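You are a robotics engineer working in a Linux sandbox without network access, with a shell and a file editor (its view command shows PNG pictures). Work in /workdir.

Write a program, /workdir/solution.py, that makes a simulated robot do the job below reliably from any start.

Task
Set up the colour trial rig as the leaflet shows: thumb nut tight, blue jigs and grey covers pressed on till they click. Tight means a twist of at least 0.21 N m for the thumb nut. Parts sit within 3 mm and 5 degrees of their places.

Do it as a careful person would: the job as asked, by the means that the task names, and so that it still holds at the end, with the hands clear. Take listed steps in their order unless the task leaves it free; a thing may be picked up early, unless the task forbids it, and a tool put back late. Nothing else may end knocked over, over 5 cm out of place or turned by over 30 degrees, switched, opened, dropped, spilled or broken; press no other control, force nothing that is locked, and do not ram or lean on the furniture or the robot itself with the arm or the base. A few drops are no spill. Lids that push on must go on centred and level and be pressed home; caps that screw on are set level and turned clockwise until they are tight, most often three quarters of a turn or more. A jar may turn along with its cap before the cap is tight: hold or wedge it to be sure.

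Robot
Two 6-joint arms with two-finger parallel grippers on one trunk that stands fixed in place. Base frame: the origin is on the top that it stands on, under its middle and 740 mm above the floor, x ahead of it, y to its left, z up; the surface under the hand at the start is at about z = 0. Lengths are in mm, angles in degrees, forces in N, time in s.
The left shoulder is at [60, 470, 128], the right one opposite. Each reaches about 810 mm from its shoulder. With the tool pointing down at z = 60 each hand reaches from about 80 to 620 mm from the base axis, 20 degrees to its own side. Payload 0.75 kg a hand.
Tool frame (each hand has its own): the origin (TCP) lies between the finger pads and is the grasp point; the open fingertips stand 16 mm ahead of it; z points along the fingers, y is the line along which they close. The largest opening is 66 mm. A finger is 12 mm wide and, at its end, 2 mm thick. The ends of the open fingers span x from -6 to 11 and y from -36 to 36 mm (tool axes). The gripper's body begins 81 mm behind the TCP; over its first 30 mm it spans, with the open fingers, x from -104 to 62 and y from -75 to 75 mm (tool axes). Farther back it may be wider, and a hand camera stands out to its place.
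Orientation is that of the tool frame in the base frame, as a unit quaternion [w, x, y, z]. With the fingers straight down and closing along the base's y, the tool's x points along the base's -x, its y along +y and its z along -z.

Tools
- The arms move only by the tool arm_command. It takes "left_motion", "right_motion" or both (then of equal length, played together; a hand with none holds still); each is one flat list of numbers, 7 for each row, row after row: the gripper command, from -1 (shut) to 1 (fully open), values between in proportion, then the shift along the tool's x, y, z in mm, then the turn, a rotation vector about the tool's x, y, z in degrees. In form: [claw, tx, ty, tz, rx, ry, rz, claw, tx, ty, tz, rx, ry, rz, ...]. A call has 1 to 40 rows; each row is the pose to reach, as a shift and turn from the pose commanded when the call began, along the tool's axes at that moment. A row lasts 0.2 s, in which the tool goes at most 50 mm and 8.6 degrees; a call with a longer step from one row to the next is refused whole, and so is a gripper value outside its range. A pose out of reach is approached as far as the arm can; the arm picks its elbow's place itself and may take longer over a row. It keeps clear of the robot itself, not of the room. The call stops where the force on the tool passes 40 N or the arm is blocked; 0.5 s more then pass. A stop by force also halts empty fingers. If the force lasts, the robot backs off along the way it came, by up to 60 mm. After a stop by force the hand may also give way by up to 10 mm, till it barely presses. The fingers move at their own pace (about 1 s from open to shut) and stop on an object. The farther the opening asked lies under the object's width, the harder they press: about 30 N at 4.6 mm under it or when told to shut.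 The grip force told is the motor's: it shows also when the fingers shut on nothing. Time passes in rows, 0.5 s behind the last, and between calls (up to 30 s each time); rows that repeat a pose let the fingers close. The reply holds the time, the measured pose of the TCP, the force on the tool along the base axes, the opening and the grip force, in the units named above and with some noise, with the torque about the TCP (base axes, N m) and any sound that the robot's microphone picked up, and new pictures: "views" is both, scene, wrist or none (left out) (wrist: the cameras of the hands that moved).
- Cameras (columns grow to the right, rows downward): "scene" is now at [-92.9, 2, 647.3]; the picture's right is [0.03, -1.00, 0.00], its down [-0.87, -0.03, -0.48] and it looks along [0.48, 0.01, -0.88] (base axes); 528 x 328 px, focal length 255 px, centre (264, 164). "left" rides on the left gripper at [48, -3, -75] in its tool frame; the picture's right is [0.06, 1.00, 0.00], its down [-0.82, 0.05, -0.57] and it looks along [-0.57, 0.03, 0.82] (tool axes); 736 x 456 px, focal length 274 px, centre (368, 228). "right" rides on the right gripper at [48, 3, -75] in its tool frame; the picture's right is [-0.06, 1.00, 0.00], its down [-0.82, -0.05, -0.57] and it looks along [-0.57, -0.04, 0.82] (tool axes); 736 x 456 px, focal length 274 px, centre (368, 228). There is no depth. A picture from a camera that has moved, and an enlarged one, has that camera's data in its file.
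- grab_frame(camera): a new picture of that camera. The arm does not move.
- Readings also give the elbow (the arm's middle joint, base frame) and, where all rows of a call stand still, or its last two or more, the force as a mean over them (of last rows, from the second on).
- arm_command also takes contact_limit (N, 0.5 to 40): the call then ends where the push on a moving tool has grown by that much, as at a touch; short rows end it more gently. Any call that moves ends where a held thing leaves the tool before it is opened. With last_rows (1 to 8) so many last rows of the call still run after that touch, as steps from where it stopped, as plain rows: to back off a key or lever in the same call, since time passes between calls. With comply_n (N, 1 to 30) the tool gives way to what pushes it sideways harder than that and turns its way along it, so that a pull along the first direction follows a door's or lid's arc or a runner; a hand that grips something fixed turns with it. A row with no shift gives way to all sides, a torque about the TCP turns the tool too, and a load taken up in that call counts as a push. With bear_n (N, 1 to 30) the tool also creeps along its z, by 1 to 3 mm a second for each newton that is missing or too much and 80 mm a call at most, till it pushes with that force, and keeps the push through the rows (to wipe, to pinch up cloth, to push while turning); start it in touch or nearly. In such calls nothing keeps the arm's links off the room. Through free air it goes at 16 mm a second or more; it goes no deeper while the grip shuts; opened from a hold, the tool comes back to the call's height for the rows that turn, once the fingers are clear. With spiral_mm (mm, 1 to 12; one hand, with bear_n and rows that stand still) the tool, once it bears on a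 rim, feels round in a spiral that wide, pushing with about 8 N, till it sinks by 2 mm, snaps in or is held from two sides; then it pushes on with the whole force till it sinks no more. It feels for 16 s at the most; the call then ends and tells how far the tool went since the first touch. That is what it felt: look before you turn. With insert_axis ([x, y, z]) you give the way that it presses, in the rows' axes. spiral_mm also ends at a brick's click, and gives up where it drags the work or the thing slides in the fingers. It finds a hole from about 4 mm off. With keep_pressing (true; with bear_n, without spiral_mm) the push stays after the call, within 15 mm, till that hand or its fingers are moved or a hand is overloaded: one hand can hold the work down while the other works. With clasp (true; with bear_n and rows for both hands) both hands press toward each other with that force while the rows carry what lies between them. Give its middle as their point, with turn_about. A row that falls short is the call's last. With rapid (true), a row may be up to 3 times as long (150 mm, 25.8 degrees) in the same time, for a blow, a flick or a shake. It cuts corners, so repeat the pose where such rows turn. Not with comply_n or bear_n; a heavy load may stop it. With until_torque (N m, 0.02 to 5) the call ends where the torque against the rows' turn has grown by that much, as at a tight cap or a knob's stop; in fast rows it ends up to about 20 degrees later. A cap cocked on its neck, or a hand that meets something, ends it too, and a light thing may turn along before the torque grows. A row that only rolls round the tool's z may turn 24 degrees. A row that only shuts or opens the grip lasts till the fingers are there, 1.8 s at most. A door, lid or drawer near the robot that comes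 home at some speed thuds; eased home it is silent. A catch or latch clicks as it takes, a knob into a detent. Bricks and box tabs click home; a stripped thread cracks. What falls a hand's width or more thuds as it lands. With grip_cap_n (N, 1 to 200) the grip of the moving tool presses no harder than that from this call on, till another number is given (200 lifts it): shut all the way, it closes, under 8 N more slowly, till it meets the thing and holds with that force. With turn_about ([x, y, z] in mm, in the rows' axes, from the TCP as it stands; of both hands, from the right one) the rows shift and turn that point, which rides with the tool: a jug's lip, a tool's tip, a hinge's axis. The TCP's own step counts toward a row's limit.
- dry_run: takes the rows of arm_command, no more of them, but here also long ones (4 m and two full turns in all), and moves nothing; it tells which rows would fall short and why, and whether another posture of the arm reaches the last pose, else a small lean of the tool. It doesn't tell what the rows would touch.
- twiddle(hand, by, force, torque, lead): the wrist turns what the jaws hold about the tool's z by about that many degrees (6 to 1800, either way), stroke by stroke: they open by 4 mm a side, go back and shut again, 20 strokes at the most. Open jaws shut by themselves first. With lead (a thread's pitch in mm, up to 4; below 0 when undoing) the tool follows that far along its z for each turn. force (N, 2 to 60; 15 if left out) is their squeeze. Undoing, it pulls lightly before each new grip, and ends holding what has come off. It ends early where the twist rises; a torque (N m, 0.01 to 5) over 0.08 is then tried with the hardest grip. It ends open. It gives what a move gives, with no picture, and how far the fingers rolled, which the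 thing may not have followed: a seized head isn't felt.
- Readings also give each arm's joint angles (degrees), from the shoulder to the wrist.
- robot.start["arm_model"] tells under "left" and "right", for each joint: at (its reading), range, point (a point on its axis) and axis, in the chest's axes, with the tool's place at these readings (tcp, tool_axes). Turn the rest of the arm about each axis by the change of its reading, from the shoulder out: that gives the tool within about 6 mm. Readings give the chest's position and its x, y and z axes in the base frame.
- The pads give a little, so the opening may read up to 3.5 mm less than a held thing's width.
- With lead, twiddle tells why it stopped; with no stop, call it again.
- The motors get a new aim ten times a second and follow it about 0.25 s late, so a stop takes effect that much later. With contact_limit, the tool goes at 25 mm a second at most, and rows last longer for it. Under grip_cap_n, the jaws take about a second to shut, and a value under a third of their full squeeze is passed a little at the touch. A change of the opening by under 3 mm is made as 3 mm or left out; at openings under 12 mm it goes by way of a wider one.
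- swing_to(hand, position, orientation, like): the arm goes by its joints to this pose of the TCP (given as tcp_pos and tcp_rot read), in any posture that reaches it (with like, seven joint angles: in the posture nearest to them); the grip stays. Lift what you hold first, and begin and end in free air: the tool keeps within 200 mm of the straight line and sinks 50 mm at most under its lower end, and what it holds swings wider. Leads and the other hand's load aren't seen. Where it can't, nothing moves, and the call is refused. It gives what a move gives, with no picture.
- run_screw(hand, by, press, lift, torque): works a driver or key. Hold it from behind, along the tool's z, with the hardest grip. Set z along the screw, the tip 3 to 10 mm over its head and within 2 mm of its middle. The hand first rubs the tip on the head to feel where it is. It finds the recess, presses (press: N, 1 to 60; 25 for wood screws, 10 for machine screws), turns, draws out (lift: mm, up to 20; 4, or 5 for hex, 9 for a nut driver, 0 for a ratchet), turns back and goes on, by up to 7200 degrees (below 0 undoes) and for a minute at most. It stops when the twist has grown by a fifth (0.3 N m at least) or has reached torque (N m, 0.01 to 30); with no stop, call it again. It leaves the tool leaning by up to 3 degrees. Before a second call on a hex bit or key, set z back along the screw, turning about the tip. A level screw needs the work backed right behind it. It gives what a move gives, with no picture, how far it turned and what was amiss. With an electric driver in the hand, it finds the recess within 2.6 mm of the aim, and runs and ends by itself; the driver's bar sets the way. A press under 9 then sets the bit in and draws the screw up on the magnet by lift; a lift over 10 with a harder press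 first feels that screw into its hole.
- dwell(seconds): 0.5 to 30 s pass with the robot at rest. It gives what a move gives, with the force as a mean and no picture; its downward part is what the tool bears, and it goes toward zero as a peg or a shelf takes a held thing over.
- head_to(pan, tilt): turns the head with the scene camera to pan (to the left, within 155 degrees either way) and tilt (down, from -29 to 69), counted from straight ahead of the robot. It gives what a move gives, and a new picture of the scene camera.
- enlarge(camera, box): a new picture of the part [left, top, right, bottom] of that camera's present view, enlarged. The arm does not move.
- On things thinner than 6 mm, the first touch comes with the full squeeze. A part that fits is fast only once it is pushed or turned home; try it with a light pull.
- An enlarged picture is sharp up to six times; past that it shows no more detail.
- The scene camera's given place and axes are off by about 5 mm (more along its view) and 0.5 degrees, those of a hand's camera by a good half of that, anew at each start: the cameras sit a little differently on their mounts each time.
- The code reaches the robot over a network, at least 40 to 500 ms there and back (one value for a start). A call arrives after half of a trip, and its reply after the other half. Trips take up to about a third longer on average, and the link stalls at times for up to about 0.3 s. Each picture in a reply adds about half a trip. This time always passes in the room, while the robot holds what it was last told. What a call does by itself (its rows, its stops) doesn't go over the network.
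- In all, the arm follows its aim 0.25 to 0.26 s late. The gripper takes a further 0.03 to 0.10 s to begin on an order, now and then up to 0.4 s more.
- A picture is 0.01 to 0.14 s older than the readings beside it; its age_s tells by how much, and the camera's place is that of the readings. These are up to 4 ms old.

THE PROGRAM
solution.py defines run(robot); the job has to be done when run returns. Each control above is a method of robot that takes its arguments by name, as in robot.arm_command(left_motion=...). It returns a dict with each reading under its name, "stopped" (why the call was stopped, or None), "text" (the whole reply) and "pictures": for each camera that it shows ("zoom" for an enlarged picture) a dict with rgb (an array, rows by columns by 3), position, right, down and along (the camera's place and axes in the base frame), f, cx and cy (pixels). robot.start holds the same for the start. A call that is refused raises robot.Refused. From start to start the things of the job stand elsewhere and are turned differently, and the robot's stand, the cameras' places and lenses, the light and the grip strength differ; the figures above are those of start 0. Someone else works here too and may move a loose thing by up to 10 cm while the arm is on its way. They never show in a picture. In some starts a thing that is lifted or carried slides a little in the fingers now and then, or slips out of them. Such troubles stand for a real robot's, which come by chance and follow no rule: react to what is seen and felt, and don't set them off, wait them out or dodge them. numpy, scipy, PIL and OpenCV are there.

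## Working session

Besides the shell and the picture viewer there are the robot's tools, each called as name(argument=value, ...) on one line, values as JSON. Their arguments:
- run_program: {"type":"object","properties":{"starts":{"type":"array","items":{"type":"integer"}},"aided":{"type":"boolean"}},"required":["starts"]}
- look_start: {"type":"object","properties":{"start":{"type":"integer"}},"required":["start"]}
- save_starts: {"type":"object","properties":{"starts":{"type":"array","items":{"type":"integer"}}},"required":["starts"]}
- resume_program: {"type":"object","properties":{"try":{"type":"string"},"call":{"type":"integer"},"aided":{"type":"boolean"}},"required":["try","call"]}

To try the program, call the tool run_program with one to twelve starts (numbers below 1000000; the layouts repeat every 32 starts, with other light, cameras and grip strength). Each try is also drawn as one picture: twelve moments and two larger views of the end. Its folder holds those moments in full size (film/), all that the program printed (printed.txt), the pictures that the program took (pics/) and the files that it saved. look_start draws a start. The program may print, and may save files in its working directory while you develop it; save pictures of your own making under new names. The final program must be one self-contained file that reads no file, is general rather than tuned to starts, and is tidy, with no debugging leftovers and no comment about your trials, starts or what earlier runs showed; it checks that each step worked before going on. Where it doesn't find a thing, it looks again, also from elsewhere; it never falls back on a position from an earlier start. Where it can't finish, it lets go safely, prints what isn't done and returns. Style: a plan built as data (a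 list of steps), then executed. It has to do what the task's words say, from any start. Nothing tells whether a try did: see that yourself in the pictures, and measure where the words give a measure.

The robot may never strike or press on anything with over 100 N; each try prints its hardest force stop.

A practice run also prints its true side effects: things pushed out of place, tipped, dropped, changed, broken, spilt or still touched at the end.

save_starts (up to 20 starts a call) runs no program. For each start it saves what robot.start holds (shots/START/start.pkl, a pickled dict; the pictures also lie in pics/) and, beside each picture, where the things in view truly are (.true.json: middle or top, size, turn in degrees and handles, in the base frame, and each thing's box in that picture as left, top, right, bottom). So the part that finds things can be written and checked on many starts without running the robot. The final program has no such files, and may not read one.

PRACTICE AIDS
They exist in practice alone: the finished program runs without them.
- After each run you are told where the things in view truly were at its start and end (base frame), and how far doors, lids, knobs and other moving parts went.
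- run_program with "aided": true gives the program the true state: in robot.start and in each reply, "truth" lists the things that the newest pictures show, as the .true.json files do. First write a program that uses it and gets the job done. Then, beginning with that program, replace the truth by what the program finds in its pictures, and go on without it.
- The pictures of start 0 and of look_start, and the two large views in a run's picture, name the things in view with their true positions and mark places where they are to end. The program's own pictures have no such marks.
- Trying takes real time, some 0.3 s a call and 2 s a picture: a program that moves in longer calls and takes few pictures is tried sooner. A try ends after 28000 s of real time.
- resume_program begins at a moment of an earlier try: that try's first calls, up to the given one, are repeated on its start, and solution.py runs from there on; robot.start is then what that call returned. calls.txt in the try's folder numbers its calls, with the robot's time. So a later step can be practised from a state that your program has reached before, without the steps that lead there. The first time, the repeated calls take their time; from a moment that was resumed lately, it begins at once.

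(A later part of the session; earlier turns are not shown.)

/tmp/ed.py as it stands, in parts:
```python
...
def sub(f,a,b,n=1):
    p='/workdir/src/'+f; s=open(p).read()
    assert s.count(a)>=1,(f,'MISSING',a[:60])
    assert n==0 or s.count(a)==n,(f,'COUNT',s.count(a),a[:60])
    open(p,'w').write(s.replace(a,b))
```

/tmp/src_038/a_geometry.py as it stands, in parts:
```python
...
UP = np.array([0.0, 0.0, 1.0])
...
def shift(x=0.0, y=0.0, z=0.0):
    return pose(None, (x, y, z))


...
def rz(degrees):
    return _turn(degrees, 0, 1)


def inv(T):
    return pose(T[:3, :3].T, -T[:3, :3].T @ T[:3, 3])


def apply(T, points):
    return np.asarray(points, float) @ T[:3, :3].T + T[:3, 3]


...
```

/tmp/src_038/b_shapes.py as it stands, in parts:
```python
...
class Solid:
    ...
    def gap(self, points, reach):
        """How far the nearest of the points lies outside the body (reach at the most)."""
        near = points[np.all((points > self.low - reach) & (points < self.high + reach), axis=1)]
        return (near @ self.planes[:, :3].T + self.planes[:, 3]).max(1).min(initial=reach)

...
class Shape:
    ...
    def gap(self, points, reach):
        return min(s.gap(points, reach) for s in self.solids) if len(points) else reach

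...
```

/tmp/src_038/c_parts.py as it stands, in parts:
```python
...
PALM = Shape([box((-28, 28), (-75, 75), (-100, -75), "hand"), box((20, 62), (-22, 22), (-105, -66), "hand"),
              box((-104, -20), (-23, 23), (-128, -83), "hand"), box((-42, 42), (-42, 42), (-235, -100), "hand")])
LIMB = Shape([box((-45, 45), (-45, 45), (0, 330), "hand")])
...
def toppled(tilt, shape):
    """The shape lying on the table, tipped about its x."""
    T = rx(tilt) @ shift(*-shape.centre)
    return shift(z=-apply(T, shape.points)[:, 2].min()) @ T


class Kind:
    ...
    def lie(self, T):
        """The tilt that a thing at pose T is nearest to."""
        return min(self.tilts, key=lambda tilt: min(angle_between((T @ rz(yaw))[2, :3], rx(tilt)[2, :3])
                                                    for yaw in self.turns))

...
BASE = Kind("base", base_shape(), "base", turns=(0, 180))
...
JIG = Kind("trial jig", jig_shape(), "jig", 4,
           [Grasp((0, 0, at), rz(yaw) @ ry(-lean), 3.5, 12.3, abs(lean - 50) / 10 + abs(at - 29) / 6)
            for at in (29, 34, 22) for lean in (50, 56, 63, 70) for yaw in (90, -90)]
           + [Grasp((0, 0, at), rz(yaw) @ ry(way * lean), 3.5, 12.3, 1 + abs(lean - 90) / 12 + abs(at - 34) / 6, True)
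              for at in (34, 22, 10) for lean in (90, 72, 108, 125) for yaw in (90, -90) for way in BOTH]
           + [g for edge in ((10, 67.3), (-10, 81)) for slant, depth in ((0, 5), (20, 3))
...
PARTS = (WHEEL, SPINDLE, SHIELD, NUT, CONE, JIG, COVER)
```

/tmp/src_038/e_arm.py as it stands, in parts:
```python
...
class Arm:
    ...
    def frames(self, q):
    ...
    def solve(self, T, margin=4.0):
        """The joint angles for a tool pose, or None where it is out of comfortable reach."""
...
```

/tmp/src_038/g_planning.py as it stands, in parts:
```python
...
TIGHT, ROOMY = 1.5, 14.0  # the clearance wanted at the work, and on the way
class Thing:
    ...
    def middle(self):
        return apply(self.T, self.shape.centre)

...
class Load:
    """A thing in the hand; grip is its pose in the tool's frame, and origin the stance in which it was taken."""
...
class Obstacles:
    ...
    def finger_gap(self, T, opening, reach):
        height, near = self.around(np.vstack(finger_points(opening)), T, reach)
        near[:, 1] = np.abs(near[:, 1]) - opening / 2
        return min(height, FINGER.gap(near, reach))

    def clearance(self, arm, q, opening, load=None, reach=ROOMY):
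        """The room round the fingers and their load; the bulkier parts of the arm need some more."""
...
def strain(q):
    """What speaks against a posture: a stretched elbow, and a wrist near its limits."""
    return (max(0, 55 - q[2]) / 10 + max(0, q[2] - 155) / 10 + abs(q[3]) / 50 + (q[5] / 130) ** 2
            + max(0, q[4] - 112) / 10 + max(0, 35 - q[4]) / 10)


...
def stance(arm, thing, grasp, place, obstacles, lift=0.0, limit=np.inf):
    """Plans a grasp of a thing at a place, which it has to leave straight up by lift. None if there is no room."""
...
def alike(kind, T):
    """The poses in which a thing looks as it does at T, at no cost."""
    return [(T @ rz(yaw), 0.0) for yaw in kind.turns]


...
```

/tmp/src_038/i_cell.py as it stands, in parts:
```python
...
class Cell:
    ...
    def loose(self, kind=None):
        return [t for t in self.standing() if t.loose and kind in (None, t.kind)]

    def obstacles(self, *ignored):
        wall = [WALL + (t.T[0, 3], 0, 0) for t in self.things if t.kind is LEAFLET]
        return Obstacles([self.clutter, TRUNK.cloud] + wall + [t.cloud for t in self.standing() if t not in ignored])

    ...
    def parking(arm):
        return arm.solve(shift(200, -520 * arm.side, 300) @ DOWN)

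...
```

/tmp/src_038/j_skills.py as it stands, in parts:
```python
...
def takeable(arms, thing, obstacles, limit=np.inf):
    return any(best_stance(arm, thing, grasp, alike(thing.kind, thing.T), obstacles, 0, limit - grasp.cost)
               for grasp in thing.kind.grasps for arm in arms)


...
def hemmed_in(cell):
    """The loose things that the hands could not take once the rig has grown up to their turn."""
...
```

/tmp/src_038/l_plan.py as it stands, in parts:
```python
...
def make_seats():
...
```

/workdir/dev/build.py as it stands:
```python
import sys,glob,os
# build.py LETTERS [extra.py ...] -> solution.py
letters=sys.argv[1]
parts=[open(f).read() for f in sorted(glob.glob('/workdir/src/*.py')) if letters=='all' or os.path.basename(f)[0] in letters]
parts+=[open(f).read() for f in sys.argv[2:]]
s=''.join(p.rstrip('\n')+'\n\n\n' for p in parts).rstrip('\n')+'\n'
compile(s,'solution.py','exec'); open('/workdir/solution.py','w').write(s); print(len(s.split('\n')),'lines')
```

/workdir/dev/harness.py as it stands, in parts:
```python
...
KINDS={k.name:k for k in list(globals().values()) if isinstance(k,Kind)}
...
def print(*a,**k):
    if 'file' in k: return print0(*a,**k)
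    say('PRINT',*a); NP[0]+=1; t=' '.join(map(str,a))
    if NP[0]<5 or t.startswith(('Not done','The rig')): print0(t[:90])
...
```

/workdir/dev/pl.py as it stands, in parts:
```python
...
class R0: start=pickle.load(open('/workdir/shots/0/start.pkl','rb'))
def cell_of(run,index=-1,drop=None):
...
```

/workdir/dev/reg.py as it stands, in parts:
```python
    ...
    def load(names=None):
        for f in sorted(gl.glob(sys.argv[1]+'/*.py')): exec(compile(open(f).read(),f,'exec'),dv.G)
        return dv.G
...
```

```bash
cd /workdir && grep -n -E "STEP|PRINT|CARRY" runs/038_start85/trace.txt | cut -c1-200 | head -20; echo ...; grep -n -E "STEP|PRINT|CARRY" runs/038_start85/trace.txt | cut -c1-200 | tail -30; cat dev/n1.py | head -40
```

```text
1:[0] STEP find_rig base cpu 0
5:[15] STEP calibrate base cpu 14
28:[53] STEP make_room base cpu 39
41:[65] STEP put_on drive wheel cpu 44
70:[88] STEP put_on far left spindle cpu 46
96:[108] STEP put_on near left spindle cpu 48
122:[128] STEP put_on far right spindle cpu 50
147:[147] STEP put_on near right spindle cpu 52
172:[166] STEP put_on spray shield cpu 54
202:[190] STEP put_on thumb nut cpu 56
246:[227] STEP run_down thumb nut cpu 61
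287:[275] STEP tighten thumb nut cpu 62
300:[286] STEP put_on far left cone cpu 63
327:[307] STEP put_on near left cone cpu 65
357:[331] STEP put_on far right cone cpu 67
388:[356] STEP put_on near right cone cpu 69
416:[378] STEP put_on far left jig cpu 71
442:[398] STEP turn_round far left jig cpu 73
460:[410] STEP press_home far left jig cpu 75
478:[425] STEP turn_round far left jig cpu 75
...
566:[490] STEP put_on far right jig cpu 103
568:[490] CARRY trial jig right grasp 84 (473.6 -165.1 5.7 | tilt 82.1 yaw -43.2) to (105.0 -155.3 6.3 | tilt 87.4 yaw 150.0)
608:[525] STEP turn_round far right jig cpu 122
625:[536] STEP press_home far right jig cpu 123
642:[550] STEP turn_round far right jig cpu 124
646:[551] STEP put_on near right jig cpu 124
648:[551] CARRY trial jig right grasp 84 (469.6 -15.2 6.4 | tilt 87.5 yaw -0.2) to (105.0 -155.3 6.3 | tilt 87.4 yaw 150.0)
654:[553] PRINT Could not put on the near right jig: no way to take a trial jig.
658:[569] STEP put_on near right jig cpu 140
660:[569] CARRY trial jig right grasp 84 (469.6 -15.2 6.4 | tilt 87.5 yaw -0.2) to (105.0 -155.3 6.3 | tilt 87.4 yaw 150.0)
666:[571] PRINT Could not put on the near right jig: no way to take a trial jig.
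670:[587] STEP put_on near right jig cpu 155
672:[587] CARRY trial jig right grasp 84 (469.5 -15.2 6.3 | tilt 87.5 yaw -0.1) to (105.0 -155.3 6.3 | tilt 87.4 yaw 150.0)
678:[589] PRINT Could not put on the near right jig: no way to take a trial jig.
682:[605] STEP put_on near right jig cpu 170
684:[605] CARRY trial jig right grasp 84 (469.6 -15.2 6.3 | tilt 87.5 yaw -0.3) to (105.0 -155.3 6.3 | tilt 87.4 yaw 150.0)
690:[607] PRINT Could not put on the near right jig: no way to take a trial jig.
694:[623] STEP put_on near right jig cpu 184
696:[623] CARRY trial jig right grasp 84 (469.6 -15.2 6.3 | tilt 87.5 yaw -0.3) to (105.0 -155.3 6.3 | tilt 87.4 yaw 150.0)
702:[625] PRINT Could not put on the near right jig: no way to take a trial jig.
706:[641] STEP put_on near right jig cpu 196
708:[641] CARRY trial jig right grasp 84 (469.6 -15.2 6.3 | tilt 87.5 yaw -0.1) to (105.0 -155.3 6.3 | tilt 87.4 yaw 150.0)
714:[643] PRINT Could not put on the near right jig: no way to take a trial jig.
718:[659] STEP put_on near right jig cpu 213
720:[659] CARRY trial jig right grasp 84 (469.6 -15.2 6.3 | tilt 87.5 yaw -0.1) to (105.0 -155.3 6.3 | tilt 87.4 yaw 150.0)
726:[661] PRINT Could not put on the near right jig: no way to take a trial jig.
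730:[677] STEP put_on near right jig cpu 229
732:[677] CARRY trial jig right grasp 84 (469.7 -15.2 6.3 | tilt 87.5 yaw -0.4) to (105.0 -155.3 6.3 | tilt 87.4 yaw 150.0)
738:[679] PRINT Could not put on the near right jig: no way to take a trial jig.
742:[695] PRINT Not done: put on the near right jig; turn the near right jig; press home the near right jig; straighten the near right jig; put on the far left cover; press home the far left cover; st
import sys; sys.path.insert(0,'/workdir/dev')
from dv import *; globals().update(load())
def views(run,calls=None):
    out=[]
    for d in pickle.load(open('/workdir/runs/%s/log.pkl'%run,'rb')):
        if calls is not None and d['call'] not in calls: continue
        v=View(dict(rgb=cv2.imdecode(d['jpg'],1),f=d['f'],cx=d['c'][0],cy=d['c'][1]),d['T']); v.d=d
        if 'tool' in d:
            class A: pose=d['tool']; mount=inv(d['tool'])@d['T']; width=d['width']; calibrated=True
            v.blocked=hand_view(A,dict(rgb=v.rgb,f=v.f,cx=v.c[0],cy=v.c[1])).blocked
        out.append(v)
    return out
KINDS={k.name:k for k in PARTS+FIXTURES}
def things_of(d,seats=None):
    out=[]
    for n,T,seat,m,c in d['things']:
        t=Thing(KINDS[n],T,m); t.seen_close=c; out.append(t)
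        if seat: t.seat=next((x for x in seats or [] if x.name==seat),seat)
    return out
def mapim(flat):
    im=np.zeros(GRID.shape[:2]+(3,),'u1'); im[flat.open]=(60,60,60)
    for tag,c in dict(table=(0,90,0),steel=(255,255,255),black=(0,0,200),cover=(200,150,200),jig=(255,120,0),yellow=(255,255,0)).items(): im[flat.maps[tag]]=c
    return im
np.set_printoptions(precision=2,suppress=True,linewidth=170)
if __name__=='__main__':
    np.set_printoptions(precision=2,suppress=True)
    V=views('023_start0')[1:4]; g=inv(NUT.grasps[0].T); ims=[]
    for r in (14.8,14.4,14.2,14.0):
        sh=Shape([turned([(r,0),(r,15.2)],'brass')],[circle(4.4,15.2),circle(r-.1,15.2)])
        for v in V:
            F=fit(sh,v.d['tool']@g,[v],(2,.6,2,1,3,1),(12,8,6,4,3,3),frame=v.d['tool']); print(r,'%.2f'%F.support,to_twist(inv(v.d['tool'])@F.T@inv(g)))
        ims.append(draw(v,sh,F.T,k=4)[130*4:250*4,310*4:440*4])
    sheet([ims[0],ims[2]],2)
```

```bash
cd /workdir && python3 - <<'E'
import sys; sys.path.insert(0,'dev')
from pl import *
c=cell_of('038_start85',1)
print(c.rig.T[:3,3].round())
for t in c.things: print(t.kind.name,t.middle.round(),t.kind.lie(t.T), round(float(np.degrees(np.arctan2(t.T[1,2],t.T[0,2])))), round(t.merit,2))
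print([ (t.kind.name,t.middle.round()) for t in hemmed_in(c)])
E
```

```text
[338. -82.  -1.]
base [339. -82.  45.] 0 16 0.64
rack [ 476. -319.   18.] 0 -144 0.82
leaflet [ 641. -121.  129.] 0 -105 0.77
drip cone [ 275. -456.   10.] 0 -39 0.97
drip cone [592. 192.  10.] 0 -1 0.96
drip cone [ 348. -363.   10.] 0 -52 0.95
drip cone [ 593. -381.   10.] 0 -65 0.95
thumb nut [308.  31.  11.] 0 -171 0.94
trial jig [ 439. -200.   12.] 87.4 -135 0.91
trial jig [ 219. -170.    8.] 87.4 170 0.89
trial jig [ 188. -329.    8.] 87.4 159 0.89
trial jig [469. -65.   9.] 87.4 -90 0.88
primed cover [ 503. -500.   13.] 90 -91 0.8
spray shield [422. 177.   9.] 0 18 0.77
primed cover [  96. -295.   12.] 90 85 0.76
primed cover [ 318. -294.   13.] 90 -116 0.76
wheel spindle [150.  87.  40.] 0 -177 0.74
drive wheel [148. -75.  12.] 0 18 0.7
primed cover [ 406. -497.   12.] 90 -87 0.7
wheel spindle [274. 297.  40.] 0 -19 0.66
wheel spindle [276. 219.  40.] 0 -50 0.66
wheel spindle [144. 341.  40.] 0 -139 0.65
[]
```

```bash
cd /workdir && sed -n 476,570p runs/038_start85/trace.txt | grep -E "STEP|PRINT|CARRY" | cut -c1-200; sed -n 646,660p runs/038_start85/trace.txt | cut -c1-260; ls runs/038_start85 | grep -v "^v_" ; cat dev/vs.py
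```

```text
[425] STEP turn_round far left jig cpu 75
[426] STEP put_on near left jig cpu 75
[426] CARRY trial jig right grasp 27 (234.6 -347.5 6.1 | tilt 87.3 yaw -111.5) to (130.0 -202.0 6.3 | tilt 87.4 yaw 180.0)
[463] STEP turn_round near left jig cpu 101
[474] STEP press_home near left jig cpu 103
[489] STEP turn_round near left jig cpu 103
[490] STEP put_on far right jig cpu 103
[490] CARRY trial jig right grasp 84 (473.6 -165.1 5.7 | tilt 82.1 yaw -43.2) to (105.0 -155.3 6.3 | tilt 87.4 yaw 150.0)
[551] STEP put_on near right jig cpu 124
[551] MOVE 9.0s trial jig [469. -65.   9.] right to (105.0 -155.3 6.3 | tilt 87.4 yaw 150.0) cost 12.5 grasp 84 open 42.75122392509681 42.75122392509681 [34. 38. 64. 15. 70. 30.] [ 77.  29.  87.   5.  81. -74.]
[551] CARRY trial jig right grasp 84 (469.6 -15.2 6.4 | tilt 87.5 yaw -0.2) to (105.0 -155.3 6.3 | tilt 87.4 yaw 150.0)
[552]   r n=20 to [ 490.6 -120.1   82.4] err [-1.  -0.1  0.9] 0.1deg F [0. 1. 2.] Mz 0.06 w 42.6 
[553]  stock 0.6s jig 0.87 [472 -67   8] t88 d3.2
[553] MOVE none
[553] MOVE none
[553] TROUBLE no way to take a trial jig @ [('put_on', 2147), ('fetch', 1979)]
[553] PRINT Could not put on the near right jig: no way to take a trial jig.
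[555]   r n=1 to [ 489.2 -120.2   81.7] err [-0.1 -0.1 -0.2] 0.1deg F [-0.  0. -1.] Mz 0.02 w 42.6 
[556]   r n=25 to [ 200. -520.  300.] err [ 1.4 -0.4 -1.4] 0.2deg F [ 3. -1.  2.] Mz -0.02 w 42.6 
[569]  stock 4.4s cover 0.81 [ 504 -507   13] t90 d0.0; cover 0.79 [ 318 -300   12] t90 d0.0; cover 0.79 [  96 -295   12] t90 d8.1; jig 0.79 [469 -65   9] t88 NEW; cover 0.75 [ 407 -503   12] t90 d0.0
[569] STEP put_on near right jig cpu 140
[569] MOVE 8.6s trial jig [469. -65.   9.] right to (105.0 -155.3 6.3 | tilt 87.4 yaw 150.0) cost 12.5 grasp 84 open 42.75122392509681 42.75122392509681 [34. 38. 64. 15. 70. 30.] [ 77.  29.  87.   5.  81. -74.]
[569] CARRY trial jig right grasp 84 (469.6 -15.2 6.4 | tilt 87.5 yaw -0.2) to (105.0 -155.3 6.3 | tilt 87.4 yaw 150.0)
calls.txt
film
film.png
log.pkl
mot.pkl
pics
printed.txt
solution.py
trace.txt
"""vs.py RUN:CALL ... -> /tmp/m1.png of the overlay pictures"""
import sys,glob,cv2,numpy as np,os
ims=[]; run=None
for a in sys.argv[1:]:
    if ':' in a: run,a=a.split(':')
    for f in sorted(glob.glob('/workdir/runs/%s/v_%04d_*.jpg'%(run,int(a))))[:1]:
        im=cv2.imread(f); W=int(os.environ.get('W',490)); ims.append(cv2.resize(im,(W,W*456//736),interpolation=cv2.INTER_AREA))
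C=int(os.environ.get('C',3)); ims+=[np.zeros_like(ims[0])]*(-len(ims)%C)
cv2.imwrite('/tmp/m1.png',np.vstack([np.hstack(ims[i:i+C]) for i in range(0,len(ims),C)]))
```

```bash
cd /workdir && W=700 C=2 python3 dev/vs.py 038_start85:553 038_start85:568
```

```text
(no output)
```

View /tmp/m1.png

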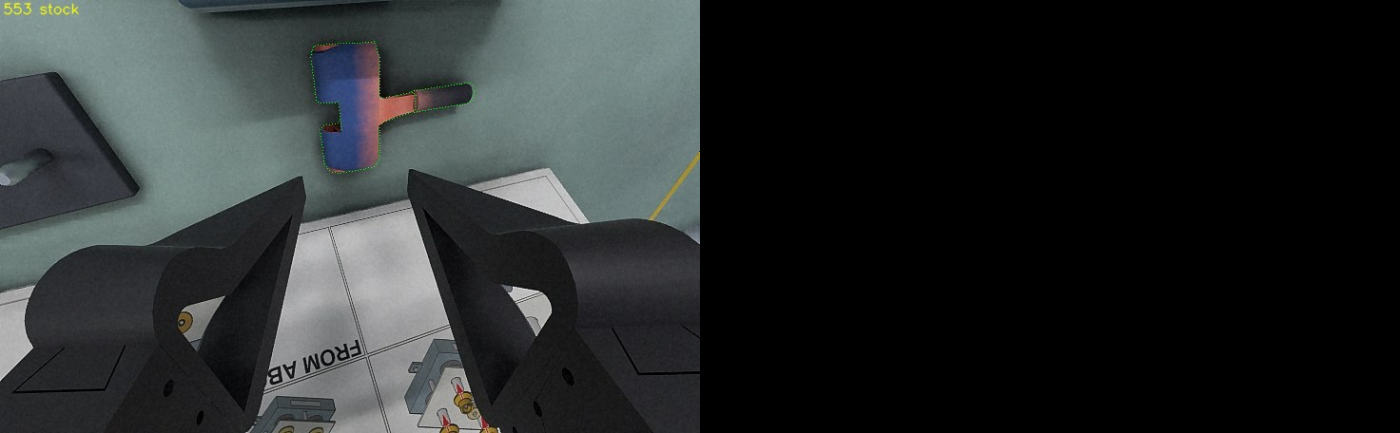

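```bash
cd /workdir && cat > dev/hem.py <<'E'
import sys; sys.path.insert(0,'/workdir/dev')
from pl import *
c=cell_of('038_start85',569)
t=c.loose(JIG)[0]; t.T=shift(3,-2,0)@t.T
O=c.obstacles(t)
res=[]
for gi,g in enumerate(JIG.grasps):
    for arm in c.arms:
        T=t.T@g.T
        if T[2,2]>-0.25: continue
        q=arm.solve(T)
        if q is None: continue
        fr=arm.frames(q)
        res.append((round(O.clearance(arm,q,g.width+8,reach=6),1),gi,arm.name,round(O.finger_gap(T,g.width+8,6),1),round(O.gap(PALM,T,11)-5,1),round(O.gap(LIMB,fr[2],11)-5,1),round(strain(q),1),round(g.cost,1),g.rough,T[:3,2].round(2), bool(stance(arm,t,g,t.T,O))))
for r in sorted(res,key=lambda r:-r[0])[:14]: print(r)
for x in c.things: print(x.kind.name,x.middle.round(),x.seat and x.seat.name)
E
python3 dev/hem.py
```

```text
(np.float64(2.9), 31, 'right', np.float64(3.2), np.float64(4.3), np.float64(2.9), np.float64(1.2), 2.5, True, array([-0.  ,  0.27, -0.96]), False)
(np.float64(2.3), 36, 'left', np.float64(2.3), np.float64(6.0), 6, np.float64(2.0), 3.9, True, array([-0.01, -0.61, -0.79]), False)
(np.float64(2.0), 28, 'right', np.float64(3.0), np.float64(4.8), np.float64(2.0), np.float64(0.4), 2.5, True, array([-0.  ,  0.27, -0.96]), False)
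(np.float64(1.9), 64, 'left', np.float64(1.9), np.float64(6.0), np.float64(6.0), np.float64(3.6), 6.5, True, array([-0.01, -0.35, -0.94]), False)
(np.float64(1.8), 15, 'right', np.float64(3.1), np.float64(3.6), np.float64(1.8), np.float64(1.2), 2.8, False, array([ 0.  ,  0.3 , -0.95]), False)
(np.float64(1.8), 52, 'left', np.float64(1.8), np.float64(6.0), 6, np.float64(1.5), 5.9, True, array([-0.01, -0.61, -0.79]), True)
(np.float64(1.7), 7, 'right', np.float64(2.9), np.float64(5.3), np.float64(1.7), np.float64(1.2), 2.0, False, array([ 0.  ,  0.3 , -0.95]), False)
(np.float64(1.7), 39, 'left', np.float64(1.7), np.float64(6.0), 6, np.float64(1.5), 3.9, True, array([-0.01, -0.61, -0.79]), False)
(np.float64(1.6), 67, 'left', np.float64(1.6), np.float64(6.0), np.float64(6.0), np.float64(3.0), 6.5, True, array([-0.01, -0.35, -0.94]), False)
(np.float64(1.4), 84, 'right', np.float64(2.5), np.float64(1.4), np.float64(6.0), np.float64(0.4), 2.6, True, array([ 0.  ,  0.3 , -0.95]), False)
(np.float64(1.3), 68, 'left', np.float64(1.3), np.float64(6.0), 6, np.float64(1.5), 7.9, True, array([-0.01, -0.61, -0.79]), False)
(np.float64(1.2), 55, 'left', np.float64(1.2), np.float64(6.0), 6, np.float64(1.1), 5.9, True, array([-0.01, -0.61, -0.79]), False)
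(np.float64(0.7), 71, 'left', np.float64(0.7), np.float64(6.0), 6, np.float64(1.0), 7.9, True, array([-0.01, -0.61, -0.79]), False)
(np.float64(-0.2), 23, 'right', np.float64(2.6), np.float64(4.4), np.float64(-0.2), np.float64(1.2), 3.2, False, array([ 0.  ,  0.3 , -0.95]), False)
base [339. -82.  45.] None
rack [ 476. -319.   18.] None
leaflet [ 641. -121.  129.] None
drive wheel [339. -82.  41.] drive wheel
wheel spindle [381. -39.  68.] far left spindle
wheel spindle [296. -40.  70.] near left spindle
wheel spindle [ 382. -124.   69.] far right spindle
wheel spindle [ 297. -125.   70.] near right spindle
spray shield [339. -82.  63.] spray shield
thumb nut [339. -82.  80.] thumb nut
drip cone [381. -39.  65.] far left cone
drip cone [296. -40.  66.] near left cone
drip cone [ 382. -124.   66.] far right cone
drip cone [ 297. -125.   67.] near right cone
trial jig [382. -39. 128.] far left jig
trial jig [297. -40. 129.] near left jig
trial jig [ 383. -123.  129.] far right jig
primed cover [ 504. -507.   13.] None
trial jig [472. -67.   9.] None
primed cover [  96. -295.   13.] None
primed cover [ 318. -300.   12.] None
primed cover [ 407. -503.   12.] None
```

```bash
cd /workdir && cat >> dev/hem.py <<'E'
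for gi,an in ((31,1),(28,1),(7,1),(36,0)):
    g=JIG.grasps[gi]; arm=c.arms[an]; T=t.T@g.T; op=g.width+8; load=Load(t,inv(g.T))
    for name,d,ld in (('empty',-T[:3,2],None),('up',UP,load)):
        row=[]
        for dist in range(15,170,15):
            q=arm.solve(shift(*(d*dist))@T,3)
            if q is None: row.append(None); continue
            fr=arm.frames(q); TT=fr[-1]
            row.append('%d:f%.0f p%.0f l%.0f%s'%(dist,O.finger_gap(TT,op,14),O.gap(PALM,TT,19)-5,O.gap(LIMB,fr[2],19)-5,' L%.0f'%O.gap(t.shape,TT@load.grip,14) if ld else ''))
        print(gi,name,row)
E
python3 dev/hem.py | tail -8; sed -n 1,140p src/e_arm.py
```

```text
31 empty ['15:f14 p2 l12', '30:f14 p-0 l14', '45:f14 p-1 l14', '60:f14 p-1 l14', '75:f14 p-1 l14', '90:f14 p-1 l14', '105:f14 p3 l14', '120:f14 p13 l14', '135:f14 p14 l14', '150:f14 p14 l14', '165:f14 p14 l14']
31 up ['15:f14 p1 l12 L14', '30:f14 p0 l14 L14', '45:f14 p-1 l14 L14', '60:f14 p-1 l14 L14', '75:f14 p-1 l14 L14', '90:f14 p-0 l14 L14', '105:f14 p5 l14 L14', '120:f14 p14 l14 L14', '135:f14 p14 l14 L14', '150:f14 p14 l14 L14', '165:f14 p14 l14 L14']
28 empty ['15:f14 p1 l12', '30:f14 p-0 l14', '45:f14 p-1 l14', '60:f14 p-1 l14', '75:f14 p-1 l14', '90:f14 p-1 l14', '105:f14 p4 l14', '120:f14 p14 l14', '135:f14 p14 l14', '150:f14 p14 l14', '165:f14 p14 l14']
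28 up ['15:f14 p1 l12 L14', '30:f14 p0 l14 L14', '45:f14 p-0 l14 L14', '60:f14 p-1 l14 L14', '75:f14 p-1 l14 L14', '90:f14 p-0 l14 L14', '105:f14 p6 l14 L14', '120:f14 p14 l14 L14', '135:f14 p14 l14 L14', '150:f14 p14 l14 L14', None]
7 empty ['15:f14 p2 l10', '30:f14 p0 l14', '45:f14 p-1 l14', '60:f14 p-1 l14', '75:f14 p-1 l14', '90:f14 p-1 l14', '105:f14 p2 l14', '120:f14 p10 l14', '135:f14 p14 l14', '150:f14 p14 l14', '165:f14 p14 l14']
7 up ['15:f14 p1 l11 L14', '30:f14 p0 l14 L14', '45:f14 p-0 l14 L14', '60:f14 p-1 l14 L14', '75:f14 p-1 l14 L14', '90:f14 p-1 l14 L14', '105:f14 p4 l14 L14', '120:f14 p14 l14 L14', '135:f14 p14 l14 L14', '150:f14 p14 l14 L14', '165:f14 p14 l14 L14']
36 empty ['15:f14 p13 l14', '30:f14 p14 l14', '45:f14 p14 l14', '60:f14 p14 l14', '75:f14 p14 l14', '90:f14 p14 l14', '105:f14 p14 l14', '120:f14 p14 l14', '135:f14 p14 l14', '150:f14 p14 l14', '165:f14 p14 l14']
36 up ['15:f14 p8 l14 L14', '30:f14 p2 l14 L14', '45:f14 p1 l14 L14', '60:f14 p1 l14 L14', '75:f14 p1 l14 L14', '90:f14 p2 l14 L14', '105:f14 p7 l14 L14', '120:f14 p14 l14 L14', '135:f14 p14 l14 L14', '150:f14 p14 l14 L14', None]
# --------------------------------------------------------------------------
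# The arms
# --------------------------------------------------------------------------

JOINT_LOW = np.array([-175, -104, 2, -175, -105, -175.0])
JOINT_HIGH = np.array([175, 70, 178, 175, 126, 175.0])
JOINT_STIFFNESS = np.array([43, 265, 227, 10.4, 37, 10.4])  # N m per radian
JOINT_PLAY = np.array([0.12, 1.1, 0.39, 0.11, 0.15, 0.135])  # half the dead band of friction, degrees
UPPER_ARM, FOREARM, WRIST_TO_TCP = (59.55, 0, 300), 300, 199.7
FULL_OPENING, THINNEST = 66.0, 0.25


class Trouble(Exception):
    """A step did not go as meant."""


class Stopped(Trouble):
    """The robot ended a move before its last row."""


class Arm:
    """One arm: its kinematics, its calibration and moves that allow for its friction."""

    def __init__(self, robot, name):
        self.robot, self.name = robot, name
        self.side = 1 if name == "right" else -1
        self.shoulder = np.array([60.0, -470.0 * self.side, 128.0])
        self.offsets, self.stand, self.clicks = np.zeros(6), np.zeros(3), 0
        self.read(robot.start)
        self.mount = inv(self.tool(self.joints)) @ camera_pose(robot.start["pictures"][name])
        self.given_mount = self.mount
        self.command = self.tool(self.joints)
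        self.sag = np.zeros(6)
        self.doubt = np.diag(np.square(np.r_[3, 3, 3, 1, 1, 1, 0.05, 0.3, 0.3, 0.15, 0.15, 0.1]))
        self.opening = FULL_OPENING
        self.calibrated = False
        self.load = None
        self.tried = []  # the tool poses at which the present step has worked on a thing

    # Kinematics

    def frames(self, q):
        s = self.side
        waist = shift(*(self.shoulder + self.stand)) @ rz(s * q[0])
        shoulder = waist @ ry(q[1])
        elbow = shoulder @ shift(*UPPER_ARM) @ ry(q[2])
        forearm = elbow @ shift(z=FOREARM) @ rz(s * q[3])
        wrist = forearm @ ry(q[4])
        return waist, shoulder, elbow, forearm, wrist, wrist @ rz(s * q[5]) @ shift(z=WRIST_TO_TCP)

    def tool(self, q):
        return self.frames(q)[-1]

    def jacobian(self, q):
        """The TCP's shift (mm) and turn (degrees), in base axes, for a degree of each joint."""
        frames, s = self.frames(q), self.side
        axes = np.array([F[:3, k] * sign for F, k, sign in zip(frames, (2, 1, 1, 2, 1, 2), (s, 1, 1, s, 1, s))])
        levers = frames[-1][:3, 3] - np.array([F[:3, 3] for F in frames])
        return np.vstack([np.radians(np.cross(axes, levers)).T, axes.T])

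    def solve(self, T, margin=4.0):
        """The joint angles for a tool pose, or None where it is out of comfortable reach."""
        w = T[:3, 3] - T[:3, 2] * WRIST_TO_TCP - self.shoulder - self.stand
        upper, crank = np.linalg.norm(UPPER_ARM), np.arctan2(UPPER_ARM[0], UPPER_ARM[2])
        cosine = (w @ w - upper ** 2 - FOREARM ** 2) / (2 * upper * FOREARM)
        if abs(cosine) > np.cos(np.radians(3 * margin)) or np.hypot(w[0], w[1]) < 20 * margin:
            return None
        bend = np.arccos(cosine)
        lean = np.arctan2(np.hypot(w[0], w[1]), w[2]) - np.arctan2(FOREARM * np.sin(bend), upper + FOREARM * cosine)
        waist, lift, elbow = heading(w), np.degrees(lean - crank), np.degrees(bend + crank)
        M = (rz(waist) @ ry(lift + elbow))[:3, :3].T @ T[:3, :3]
        q = np.array([self.side * waist, lift, elbow, self.side * heading(M[:, 2]), angle_between(M[:, 2], UP),
                      self.side * heading((-M[2, 0], M[2, 1]))])
        inside = np.all((q - self.offsets > JOINT_LOW + margin) & (q - self.offsets < JOINT_HIGH - margin))
        return q if inside and q[4] > 4 * margin else None

    def posture(self, T):
        q = self.solve(T, 0.5)
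        if q is None:
            raise Trouble("the %s arm cannot reach" % self.name)
        return q

    def sameness(self, T):
        """How much of what was tried lies near a tool pose."""
        return sum(np.exp(-np.square(np.linalg.norm((T - other)[:3], axis=0) / (0.35, 0.35, 0.35, 25)).sum())
                   for other in self.tried)

    # Readings

    def read(self, reply):
        name = self.name
        q = np.delete(reply[name + "_joint angles"], 2)
        w, x, y, z = reply[name + "_tcp_rot"]
        T, J = self.tool(q), self.jacobian(q) / np.array([0.12, 0.12, 0.12, 0.08, 0.08, 0.08])[:, None]
        turn = Rotation.from_quat([x, y, z, w]) * Rotation.from_matrix(T[:3, :3]).inv()
        gap = np.r_[(reply[name + "_tcp_pos"] + self.stand - T[:3, 3]) / 0.12, turn.as_rotvec(degrees=True) / 0.08]
        self.joints = q + np.linalg.solve(J.T @ J + np.eye(6) / 0.04 ** 2, J.T @ gap)
        self.width = reply[name + "_gripper_width"]
        self.squeeze = reply[name + "_grasp_force"]
        self.force = np.array(reply.get(name + "_mean force", reply[name + "_wrist_force"]))
        self.moment = np.array(reply[name + "_moment"])
        self.reply = reply
        self.listen(reply)

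    def listen(self, reply):
        self.clicks += any(sound in str(reply.get("heard")) for sound in ("snap", "click"))

    @property
    def q(self):
        return self.joints + self.offsets

    @property
    def pose(self):
        return self.tool(self.q)

    # Motion

    def send(self, aims, opening=None, **options):
        """Plays a list of poses as rows."""
        self.opening = self.opening if opening is None else float(np.clip(opening, 0, FULL_OPENING))
        poses = []
        for last, aim in zip([self.command] + aims, aims):
            step = to_twist(inv(last) @ aim)
            count = int(max(np.linalg.norm(step[:3]) / 46, np.linalg.norm(step[3:]) / 8.2)) + 1
            poses += [last @ from_twist(step * (k + 1) / count) for k in range(count)]
        for first in range(0, len(poses), 40):
            part, origin = poses[first:first + 40], inv(self.command)
            rows = [[2 * self.opening / FULL_OPENING - 1, *to_twist(origin @ T)] for T in part]
            self.read(self.robot.arm_command(**{self.name + "_motion": np.ravel(rows).tolist()}, **options))
            if self.reply["stopped"] or "out of reach" in self.reply["text"]:
                self.lose_track(5)
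                raise Stopped("the %s arm stopped: %s" % (self.name, self.reply["stopped"] or "out of reach"))
            self.command = part[-1]
            self.blur(0.37, 0.12)

    def lever(self):
        """How a twist about the shoulder shows at the commanded TCP."""
        A = np.eye(6)
        A[:3, 3:] = np.radians(np.cross(np.eye(3), self.command[:3, 3] - self.shoulder)).T
        return A
```

```bash
cd /workdir && cat > dev/lane.py <<'E'
"""lane.py KIND: share of things lying close round the grown rig that cannot be taken"""
import sys; sys.path.insert(0,'/workdir/dev')
from pl import *
LAYS=pickle.load(open(sorted(glob.glob('/workdir/dev/layouts*.pkl'),key=os.path.getsize)[-1],'rb'))
def scene(n,seat_name):
    seats=make_seats(); c=Cell(R0,seats); c.things=[Thing(KINDS[k],T,1) for k,T in LAYS[n]]; c.rig=next(t for t in c.things if t.kind is BASE)
    for a in c.arms: a.joints=c.parking(a)
    for s in seats:
        t=c.loose(s.kind)[0]
        if s.name==seat_name: return c,s,t
        t.T=c.rig.T@s.T; t.seat=s; s.thing=t
if __name__=='__main__':
  rng=np.random.default_rng(0); N=int(os.environ.get('N',40))
  for name in sys.argv[1:]:
    kind=next(k for k in PARTS if name in k.name); names=[s.name for s in make_seats() if s.kind is kind]; bad=[]; bad2=[]; t0=time.time()
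    for i in range(N):
        n=list(LAYS)[rng.integers(len(LAYS))]; c,s,t=scene(n,names[-1]); O=c.obstacles(t); tilt=kind.usual[rng.integers(len(kind.usual))]
        while True:
            a=np.radians(rng.uniform(-180,180)); r=rng.uniform(90,190); p=c.rig.middle*(1,1,0)+(r*np.cos(a),r*np.sin(a),0); T=shift(*p)@rz(rng.uniform(0,360))@toppled(tilt,kind.shape)
            if kind.shape.gap(apply(inv(T),O.points),9)>8: break
        t.T=T
        if not takeable(c.arms,t,O):
            bad.append((n,tuple((p-c.rig.middle)[:2].round().astype(int))))
            if hasattr(O,'spare'):
                O.spare=1
                if not takeable(c.arms,t,O): bad2.append(bad[-1])
    print(kind.name,'bad',len(bad),len(bad2),'of',N,[(a,int(b[0]),int(b[1])) for a,b in bad],'%.0fs'%(time.time()-t0),flush=True)
E
N=80 python3 dev/lane.py jig cover cone nut
```

```text
trial jig bad 2 0 of 80 [(5, 153, 35), (3, 149, 8)] 8s
primed cover bad 6 0 of 80 [(21, -116, -69), (11, 153, 3), (1, 114, -80), (8, 150, 43), (21, 122, 41), (13, 23, -129)] 10s
drip cone bad 0 0 of 80 [] 5s
thumb nut bad 0 0 of 80 [] 11s
```

```bash
cd /workdir && cat /tmp/ed.py && python3 - <<'E'
import sys; sys.path.insert(0,'/tmp')
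from ed import sub
sub('g_planning','''    """The table top and a cloud of points to keep away from."""

    def __init__(self, clouds):
        points = np.vstack(clouds)
''','''    """The table top and a cloud of points to keep away from; the bulkier parts of the arm keep some room to spare."""

    def __init__(self, clouds, spare=SPARE):
        points, self.spare = np.vstack(clouds), spare
''')
sub('g_planning','''        """The room round the fingers and their load; the bulkier parts of the arm need some more."""
        frames = arm.frames(q)
        T = frames[-1]
        return min(self.finger_gap(T, opening, reach), self.gap(PALM, T, reach + 5) - 5,
                   self.gap(LIMB, frames[2], reach + 5) - 5,
''','''        """The room round the arm and its load."""
        frames, spare = arm.frames(q), self.spare
        T = frames[-1]
        return min(self.finger_gap(T, opening, reach), self.gap(PALM, T, reach + spare) - spare,
                   self.gap(LIMB, frames[2], reach + spare) - spare,
''')
sub('g_planning','''TIGHT, ROOMY = 1.5, 14.0  # the clearance wanted at the work, and on the way
''','''TIGHT, ROOMY, SPARE = 1.5, 14.0, 5.0  # the clearance wanted at the work, on the way, and in addition for the arm
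''')
E
python3 dev/build.py all dev/harness.py; cat dev/dv.py | head -30; N=80 python3 dev/lane.py jig cover
```

```text
import sys
def sub(f,a,b,n=1):
    p='/workdir/src/'+f; s=open(p).read()
    assert s.count(a)>=1,(f,'MISSING',a[:60])
    assert n==0 or s.count(a)==n,(f,'COUNT',s.count(a),a[:60])
    open(p,'w').write(s.replace(a,b))
2544 lines
import pickle,sys,glob,os,time
G={}
def load(names=None):
    for f in sorted(glob.glob('/workdir/src/*.py')):
        if names is None or os.path.basename(f)[0] in names: exec(compile(open(f).read(),f,'exec'),G)
    return G
def draw(view,shape,T,im=None,col=(0,255,0),k=1,others=()):
    cv2=G['cv2']; np=G['np']
    if im is None: im=cv2.resize(view.rgb,None,fx=k,fy=k,interpolation=cv2.INTER_CUBIC)
    P,n,a,b=G['outline'](shape,T,view,3.0/k,others)
    for u,v in view.project(G['apply'](T,P))*k: im[int(v),int(u)]=col
    return im
def sheet(ims,cols,out='/tmp/m1.png',scale=1.0):
    cv2=G['cv2']; np=G['np']
    h=max(i.shape[0] for i in ims); w=max(i.shape[1] for i in ims)
    M=np.zeros((h*((len(ims)+cols-1)//cols),w*cols,3),'u1')
    for k,i in enumerate(ims): M[(k//cols)*h:(k//cols)*h+i.shape[0],(k%cols)*w:(k%cols)*w+i.shape[1]]=i
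    if scale!=1: M=cv2.resize(M,None,fx=scale,fy=scale,interpolation=cv2.INTER_AREA)
    cv2.imwrite(out,M[...,::-1])
def text(im,s,at=(3,14),col=(255,255,0)):
    G['cv2'].putText(im,s,at,0,0.45,col,1,G['cv2'].LINE_AA); return im
def plot(series,w=520,h=300,title=''):
    """series: list of (x,y,colour,join)"""
    cv2=G['cv2']; np=G['np']; im=np.full((h,w,3),255,'u1')
    X=np.concatenate([s[0] for s in series]); Y=np.concatenate([s[1] for s in series]); x0,x1,y0,y1=X.min(),X.max(),Y.min(),Y.max()
    f=lambda x,y:(int(30+(x-x0)/(x1-x0+1e-9)*(w-40)),int(h-15-(y-y0)/(y1-y0+1e-9)*(h-35)))
    if y0<0<y1: cv2.line(im,f(x0,0),f(x1,0),(200,200,200))
    for x,y,c,j in series:
        P=[f(a,b) for a,b in zip(x,y)]
        for p in P: cv2.circle(im,p,2,c,-1)
trial jig bad 2 0 of 80 [(5, 153, 35), (3, 149, 8)] 9s
primed cover bad 6 0 of 80 [(21, -116, -69), (11, 153, 3), (1, 114, -80), (8, 150, 43), (21, 122, 41), (13, 23, -129)] 9sTraceback (most recent call last):
  File "<stdin>", line 3, in <module>
  File "/tmp/ed.py", line 3, in sub
    p='/workdir/src/'+f; s=open(p).read()
                           ~~~~^^^
FileNotFoundError: [Errno 2] No such file or directory: '/workdir/src/g_planning'
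```

```bash
cd /workdir && python3 - <<'E'
import sys; sys.path.insert(0,'/tmp')
from ed import sub
sub('g_planning.py','''    """The table top and a cloud of points to keep away from."""

    def __init__(self, clouds):
        points = np.vstack(clouds)
''','''    """The table top and a cloud of points to keep away from; the bulkier parts of the arm keep some room to spare."""

    def __init__(self, clouds, spare=SPARE):
        points, self.spare = np.vstack(clouds), spare
''')
sub('g_planning.py','''        """The room round the fingers and their load; the bulkier parts of the arm need some more."""
        frames = arm.frames(q)
        T = frames[-1]
        return min(self.finger_gap(T, opening, reach), self.gap(PALM, T, reach + 5) - 5,
                   self.gap(LIMB, frames[2], reach + 5) - 5,
''','''        """The room round the arm and its load."""
        frames, spare = arm.frames(q), self.spare
        T = frames[-1]
        return min(self.finger_gap(T, opening, reach), self.gap(PALM, T, reach + spare) - spare,
                   self.gap(LIMB, frames[2], reach + spare) - spare,
''')
sub('g_planning.py','''TIGHT, ROOMY = 1.5, 14.0  # the clearance wanted at the work, and on the way
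''','''TIGHT, ROOMY, SPARE = 1.5, 14.0, 5.0  # the clearance wanted at the work, on the way, and in addition for the arm
''')
E
N=80 python3 dev/lane.py jig cover
```

```text
trial jig bad 2 1 of 80 [(5, 153, 35), (3, 149, 8)] 10s
primed cover bad 6 5 of 80 [(21, -116, -69), (11, 153, 3), (1, 114, -80), (8, 150, 43), (21, 122, 41), (13, 23, -129)] 13s
```

```bash
cd /workdir && cat > dev/lane2.py <<'E'
import sys; sys.path.insert(0,'/workdir/dev')
from lane import *
def why(c,t,O,top=4):
    res=[]
    for gi,g in enumerate(t.kind.grasps):
      for P,_ in alike(t.kind,t.T):
        for arm in c.arms:
            T=P@g.T
            if T[2,2]>-0.25: continue
            q=arm.solve(T)
            if q is None: continue
            fr=arm.frames(q); op=g.width+8
            cl=O.clearance(arm,q,op,reach=6); worst=cl; what=''
            for name,d,ld in (('empty',-T[:3,2],None),('up',UP,Load(t,inv(g.T)))):
                for dist in range(15,170,15):
                    qq=arm.solve(shift(*(d*dist))@T,3)
                    if qq is None: what+=' %s-reach@%d'%(name,dist); worst=min(worst,-9); break
                    x=O.clearance(arm,qq,op,ld); 
                    if x<worst: worst=x; what+=' %s@%d'%(name,dist)
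                    if x>=12 and dist>=(60 if ld is None else 15): break
            res.append((round(float(worst),1),gi,arm.name,'f%.1f p%.1f l%.1f'%(O.finger_gap(T,op,6),O.gap(PALM,T,11),O.gap(LIMB,fr[2],11)),T[:3,2].round(2),what))
    for r in sorted(res,key=lambda r:-r[0])[:top]: print('    ',r)
rng=np.random.default_rng(0); N=80
for name in sys.argv[1:]:
    kind=next(k for k in PARTS if name in k.name); names=[s.name for s in make_seats() if s.kind is kind]
    for i in range(N):
        n=list(LAYS)[rng.integers(len(LAYS))]; c,s,t=scene(n,names[-1]); O=c.obstacles(t); tilt=kind.usual[rng.integers(len(kind.usual))]
        while True:
            a=np.radians(rng.uniform(-180,180)); r=rng.uniform(90,190); p=c.rig.middle*(1,1,0)+(r*np.cos(a),r*np.sin(a),0); T=shift(*p)@rz(rng.uniform(0,360))@toppled(tilt,kind.shape)
            if kind.shape.gap(apply(inv(T),O.points),9)>8: break
        t.T=T
        if not takeable(c.arms,t,O):
            print(kind.name,n,(p-c.rig.middle)[:2].round(),'rig',c.rig.middle.round(),'long axis',T[:2,0].round(2),'z',T[:2,2].round(2),[(x.kind.name,(x.middle-c.rig.middle)[:2].round()) for x in c.things if not x.seat and x is not t and x is not c.rig and np.linalg.norm((x.middle-t.middle)[:2])<230]); why(c,t,O)
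E
python3 dev/lane2.py jig cover
```

```text
trial jig 5 [153.  35.] rig [333. -25.  47.] long axis [ 0.07 -1.  ] z [1.   0.07] [('leaflet', array([302., -14.]))]
     (-2.0, 104, 'left', 'f5.9 p3.0 l11.0', array([ 0.08, -0.42, -0.9 ]), '')
     (-2.0, 106, 'left', 'f6.0 p3.0 l11.0', array([ 0.08, -0.42, -0.9 ]), '')
     (-9.0, 98, 'left', 'f5.7 p2.5 l11.0', array([ 0.08, -0.42, -0.9 ]), ' up-reach@30')
     (-9.0, 100, 'left', 'f5.7 p2.5 l11.0', array([ 0.08, -0.42, -0.9 ]), ' up-reach@45')
trial jig 3 [149.   8.] rig [338.  16.  47.] long axis [-0.17 -0.98] z [-0.98  0.17] [('leaflet', array([312.,  -1.]))]
     (-4.4, 82, 'left', 'f-0.7 p8.6 l11.0', array([-0.11, -0.41, -0.91]), ' up@30 up@45 up@60')
     (-4.6, 80, 'left', 'f-0.7 p6.0 l11.0', array([-0.11, -0.41, -0.91]), ' up@15 up@30 up@45')
     (-9.6, 76, 'left', 'f-7.1 p0.8 l11.0', array([-0.11, -0.41, -0.91]), ' up@30 up@45 up@60')
     (-10.3, 74, 'left', 'f-7.1 p0.8 l11.0', array([-0.11, -0.41, -0.91]), ' up@30 up@45')
primed cover 21 [-116.  -69.] rig [339. -76.  46.] long axis [-0.26  0.97] z [0.97 0.26] []
     (-2.5, 53, 'right', 'f-0.9 p5.4 l11.0', array([ 0.15, -0.55, -0.82]), ' up@45 up@60')
     (-4.2, 38, 'right', 'f-4.2 p11.0 l11.0', array([-0.35,  0.5 , -0.79]), '')
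     (-4.4, 59, 'left', 'f-0.9 p5.7 l11.0', array([ 0.15, -0.55, -0.82]), ' up@45 up@60')
     (-4.4, 59, 'right', 'f-0.9 p5.7 l11.0', array([ 0.15, -0.55, -0.82]), ' up@45 up@60')
primed cover 11 [153.   3.] rig [337.  15.  47.] long axis [0.89 0.46] z [ 0.46 -0.89] [('leaflet', array([307.,   2.]))]
     (-3.4, 22, 'right', 'f2.9 p11.0 l1.6', array([ 0.19,  0.37, -0.91]), '')
     (-6.6, 12, 'right', 'f2.9 p7.3 l-1.6', array([ 0.19,  0.37, -0.91]), '')
     (-7.9, 81, 'left', 'f-5.0 p5.6 l11.0', array([-0.05, -0.64, -0.77]), ' up@30 up@45 up@60')
     (-11.4, 32, 'right', 'f2.9 p-0.5 l-5.2', array([ 0.19,  0.37, -0.91]), ' empty@60 empty@75 empty@90')
primed cover 1 [114. -80.] rig [341.  16.  46.] long axis [-0.47 -0.88] z [-0.88  0.47] [('leaflet', array([306.,  29.])), ('rack', array([ 135., -265.]))]
     (-4.2, 53, 'right', 'f-4.2 p11.0 l11.0', array([ 0.27,  0.51, -0.82]), '')
     (-4.7, 77, 'right', 'f-4.7 p11.0 l11.0', array([-0.31,  0.56, -0.77]), '')
     (-5.0, 81, 'right', 'f-5.0 p11.0 l11.0', array([-0.31,  0.56, -0.77]), '')
     (-5.9, 59, 'right', 'f-5.8 p11.0 l11.0', array([ 0.27,  0.51, -0.82]), ' up@60')
primed cover 8 [150.  43.] rig [336. -88.  45.] long axis [-0.65  0.76] z [0.76 0.65] [('leaflet', array([301.,  -0.]))]
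     (-0.3, 39, 'left', 'f3.3 p11.0 l11.0', array([ 0.21, -0.57, -0.79]), ' up@45 up@60')
     (-5.8, 19, 'left', 'f3.3 p11.0 l11.0', array([ 0.21, -0.57, -0.79]), ' up@30 up@45 up@60')
     (-9.0, 13, 'left', 'f3.8 p10.5 l11.0', array([ 0.21, -0.57, -0.79]), ' up@30 up@45 up@60 up-reach@75')
     (-9.0, 27, 'left', 'f2.9 p11.0 l11.0', array([ 0.04, -0.42, -0.91]), ' up@30 up@45 up-reach@75')
primed cover 21 [122.  41.] rig [339. -76.  46.] long axis [-0.1  -0.99] z [-0.99  0.1 ] [('leaflet', array([306., -41.]))]
     (0.1, 64, 'left', 'f0.1 p11.0 l11.0', array([-0.06, -0.57, -0.82]), '')
     (0.1, 68, 'left', 'f0.1 p11.0 l11.0', array([-0.06, -0.57, -0.82]), '')
     (-5.5, 38, 'left', 'f-5.5 p11.0 l11.0', array([ 0.15, -0.59, -0.79]), '')
     (-6.0, 48, 'left', 'f-1.3 p11.0 l11.0', array([-0.06, -0.57, -0.82]), ' up@60 up@75')
primed cover 13 [  23. -129.] rig [334. -80.  45.] long axis [-1.   -0.05] z [-0.05  1.  ] [('rack', array([ 133., -257.]))]
     (-2.5, 68, 'right', 'f-2.4 p8.0 l11.0', array([-0.57, -0.03, -0.82]), ' up@60')
     (-4.7, 77, 'right', 'f-4.7 p11.0 l11.0', array([ 0.31,  0.56, -0.77]), '')
     (-4.7, 80, 'right', 'f-4.7 p11.0 l11.0', array([-0.37,  0.52, -0.77]), '')
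     (-5.0, 78, 'right', 'f-5.0 p11.0 l11.0', array([-0.37,  0.52, -0.77]), '')
```

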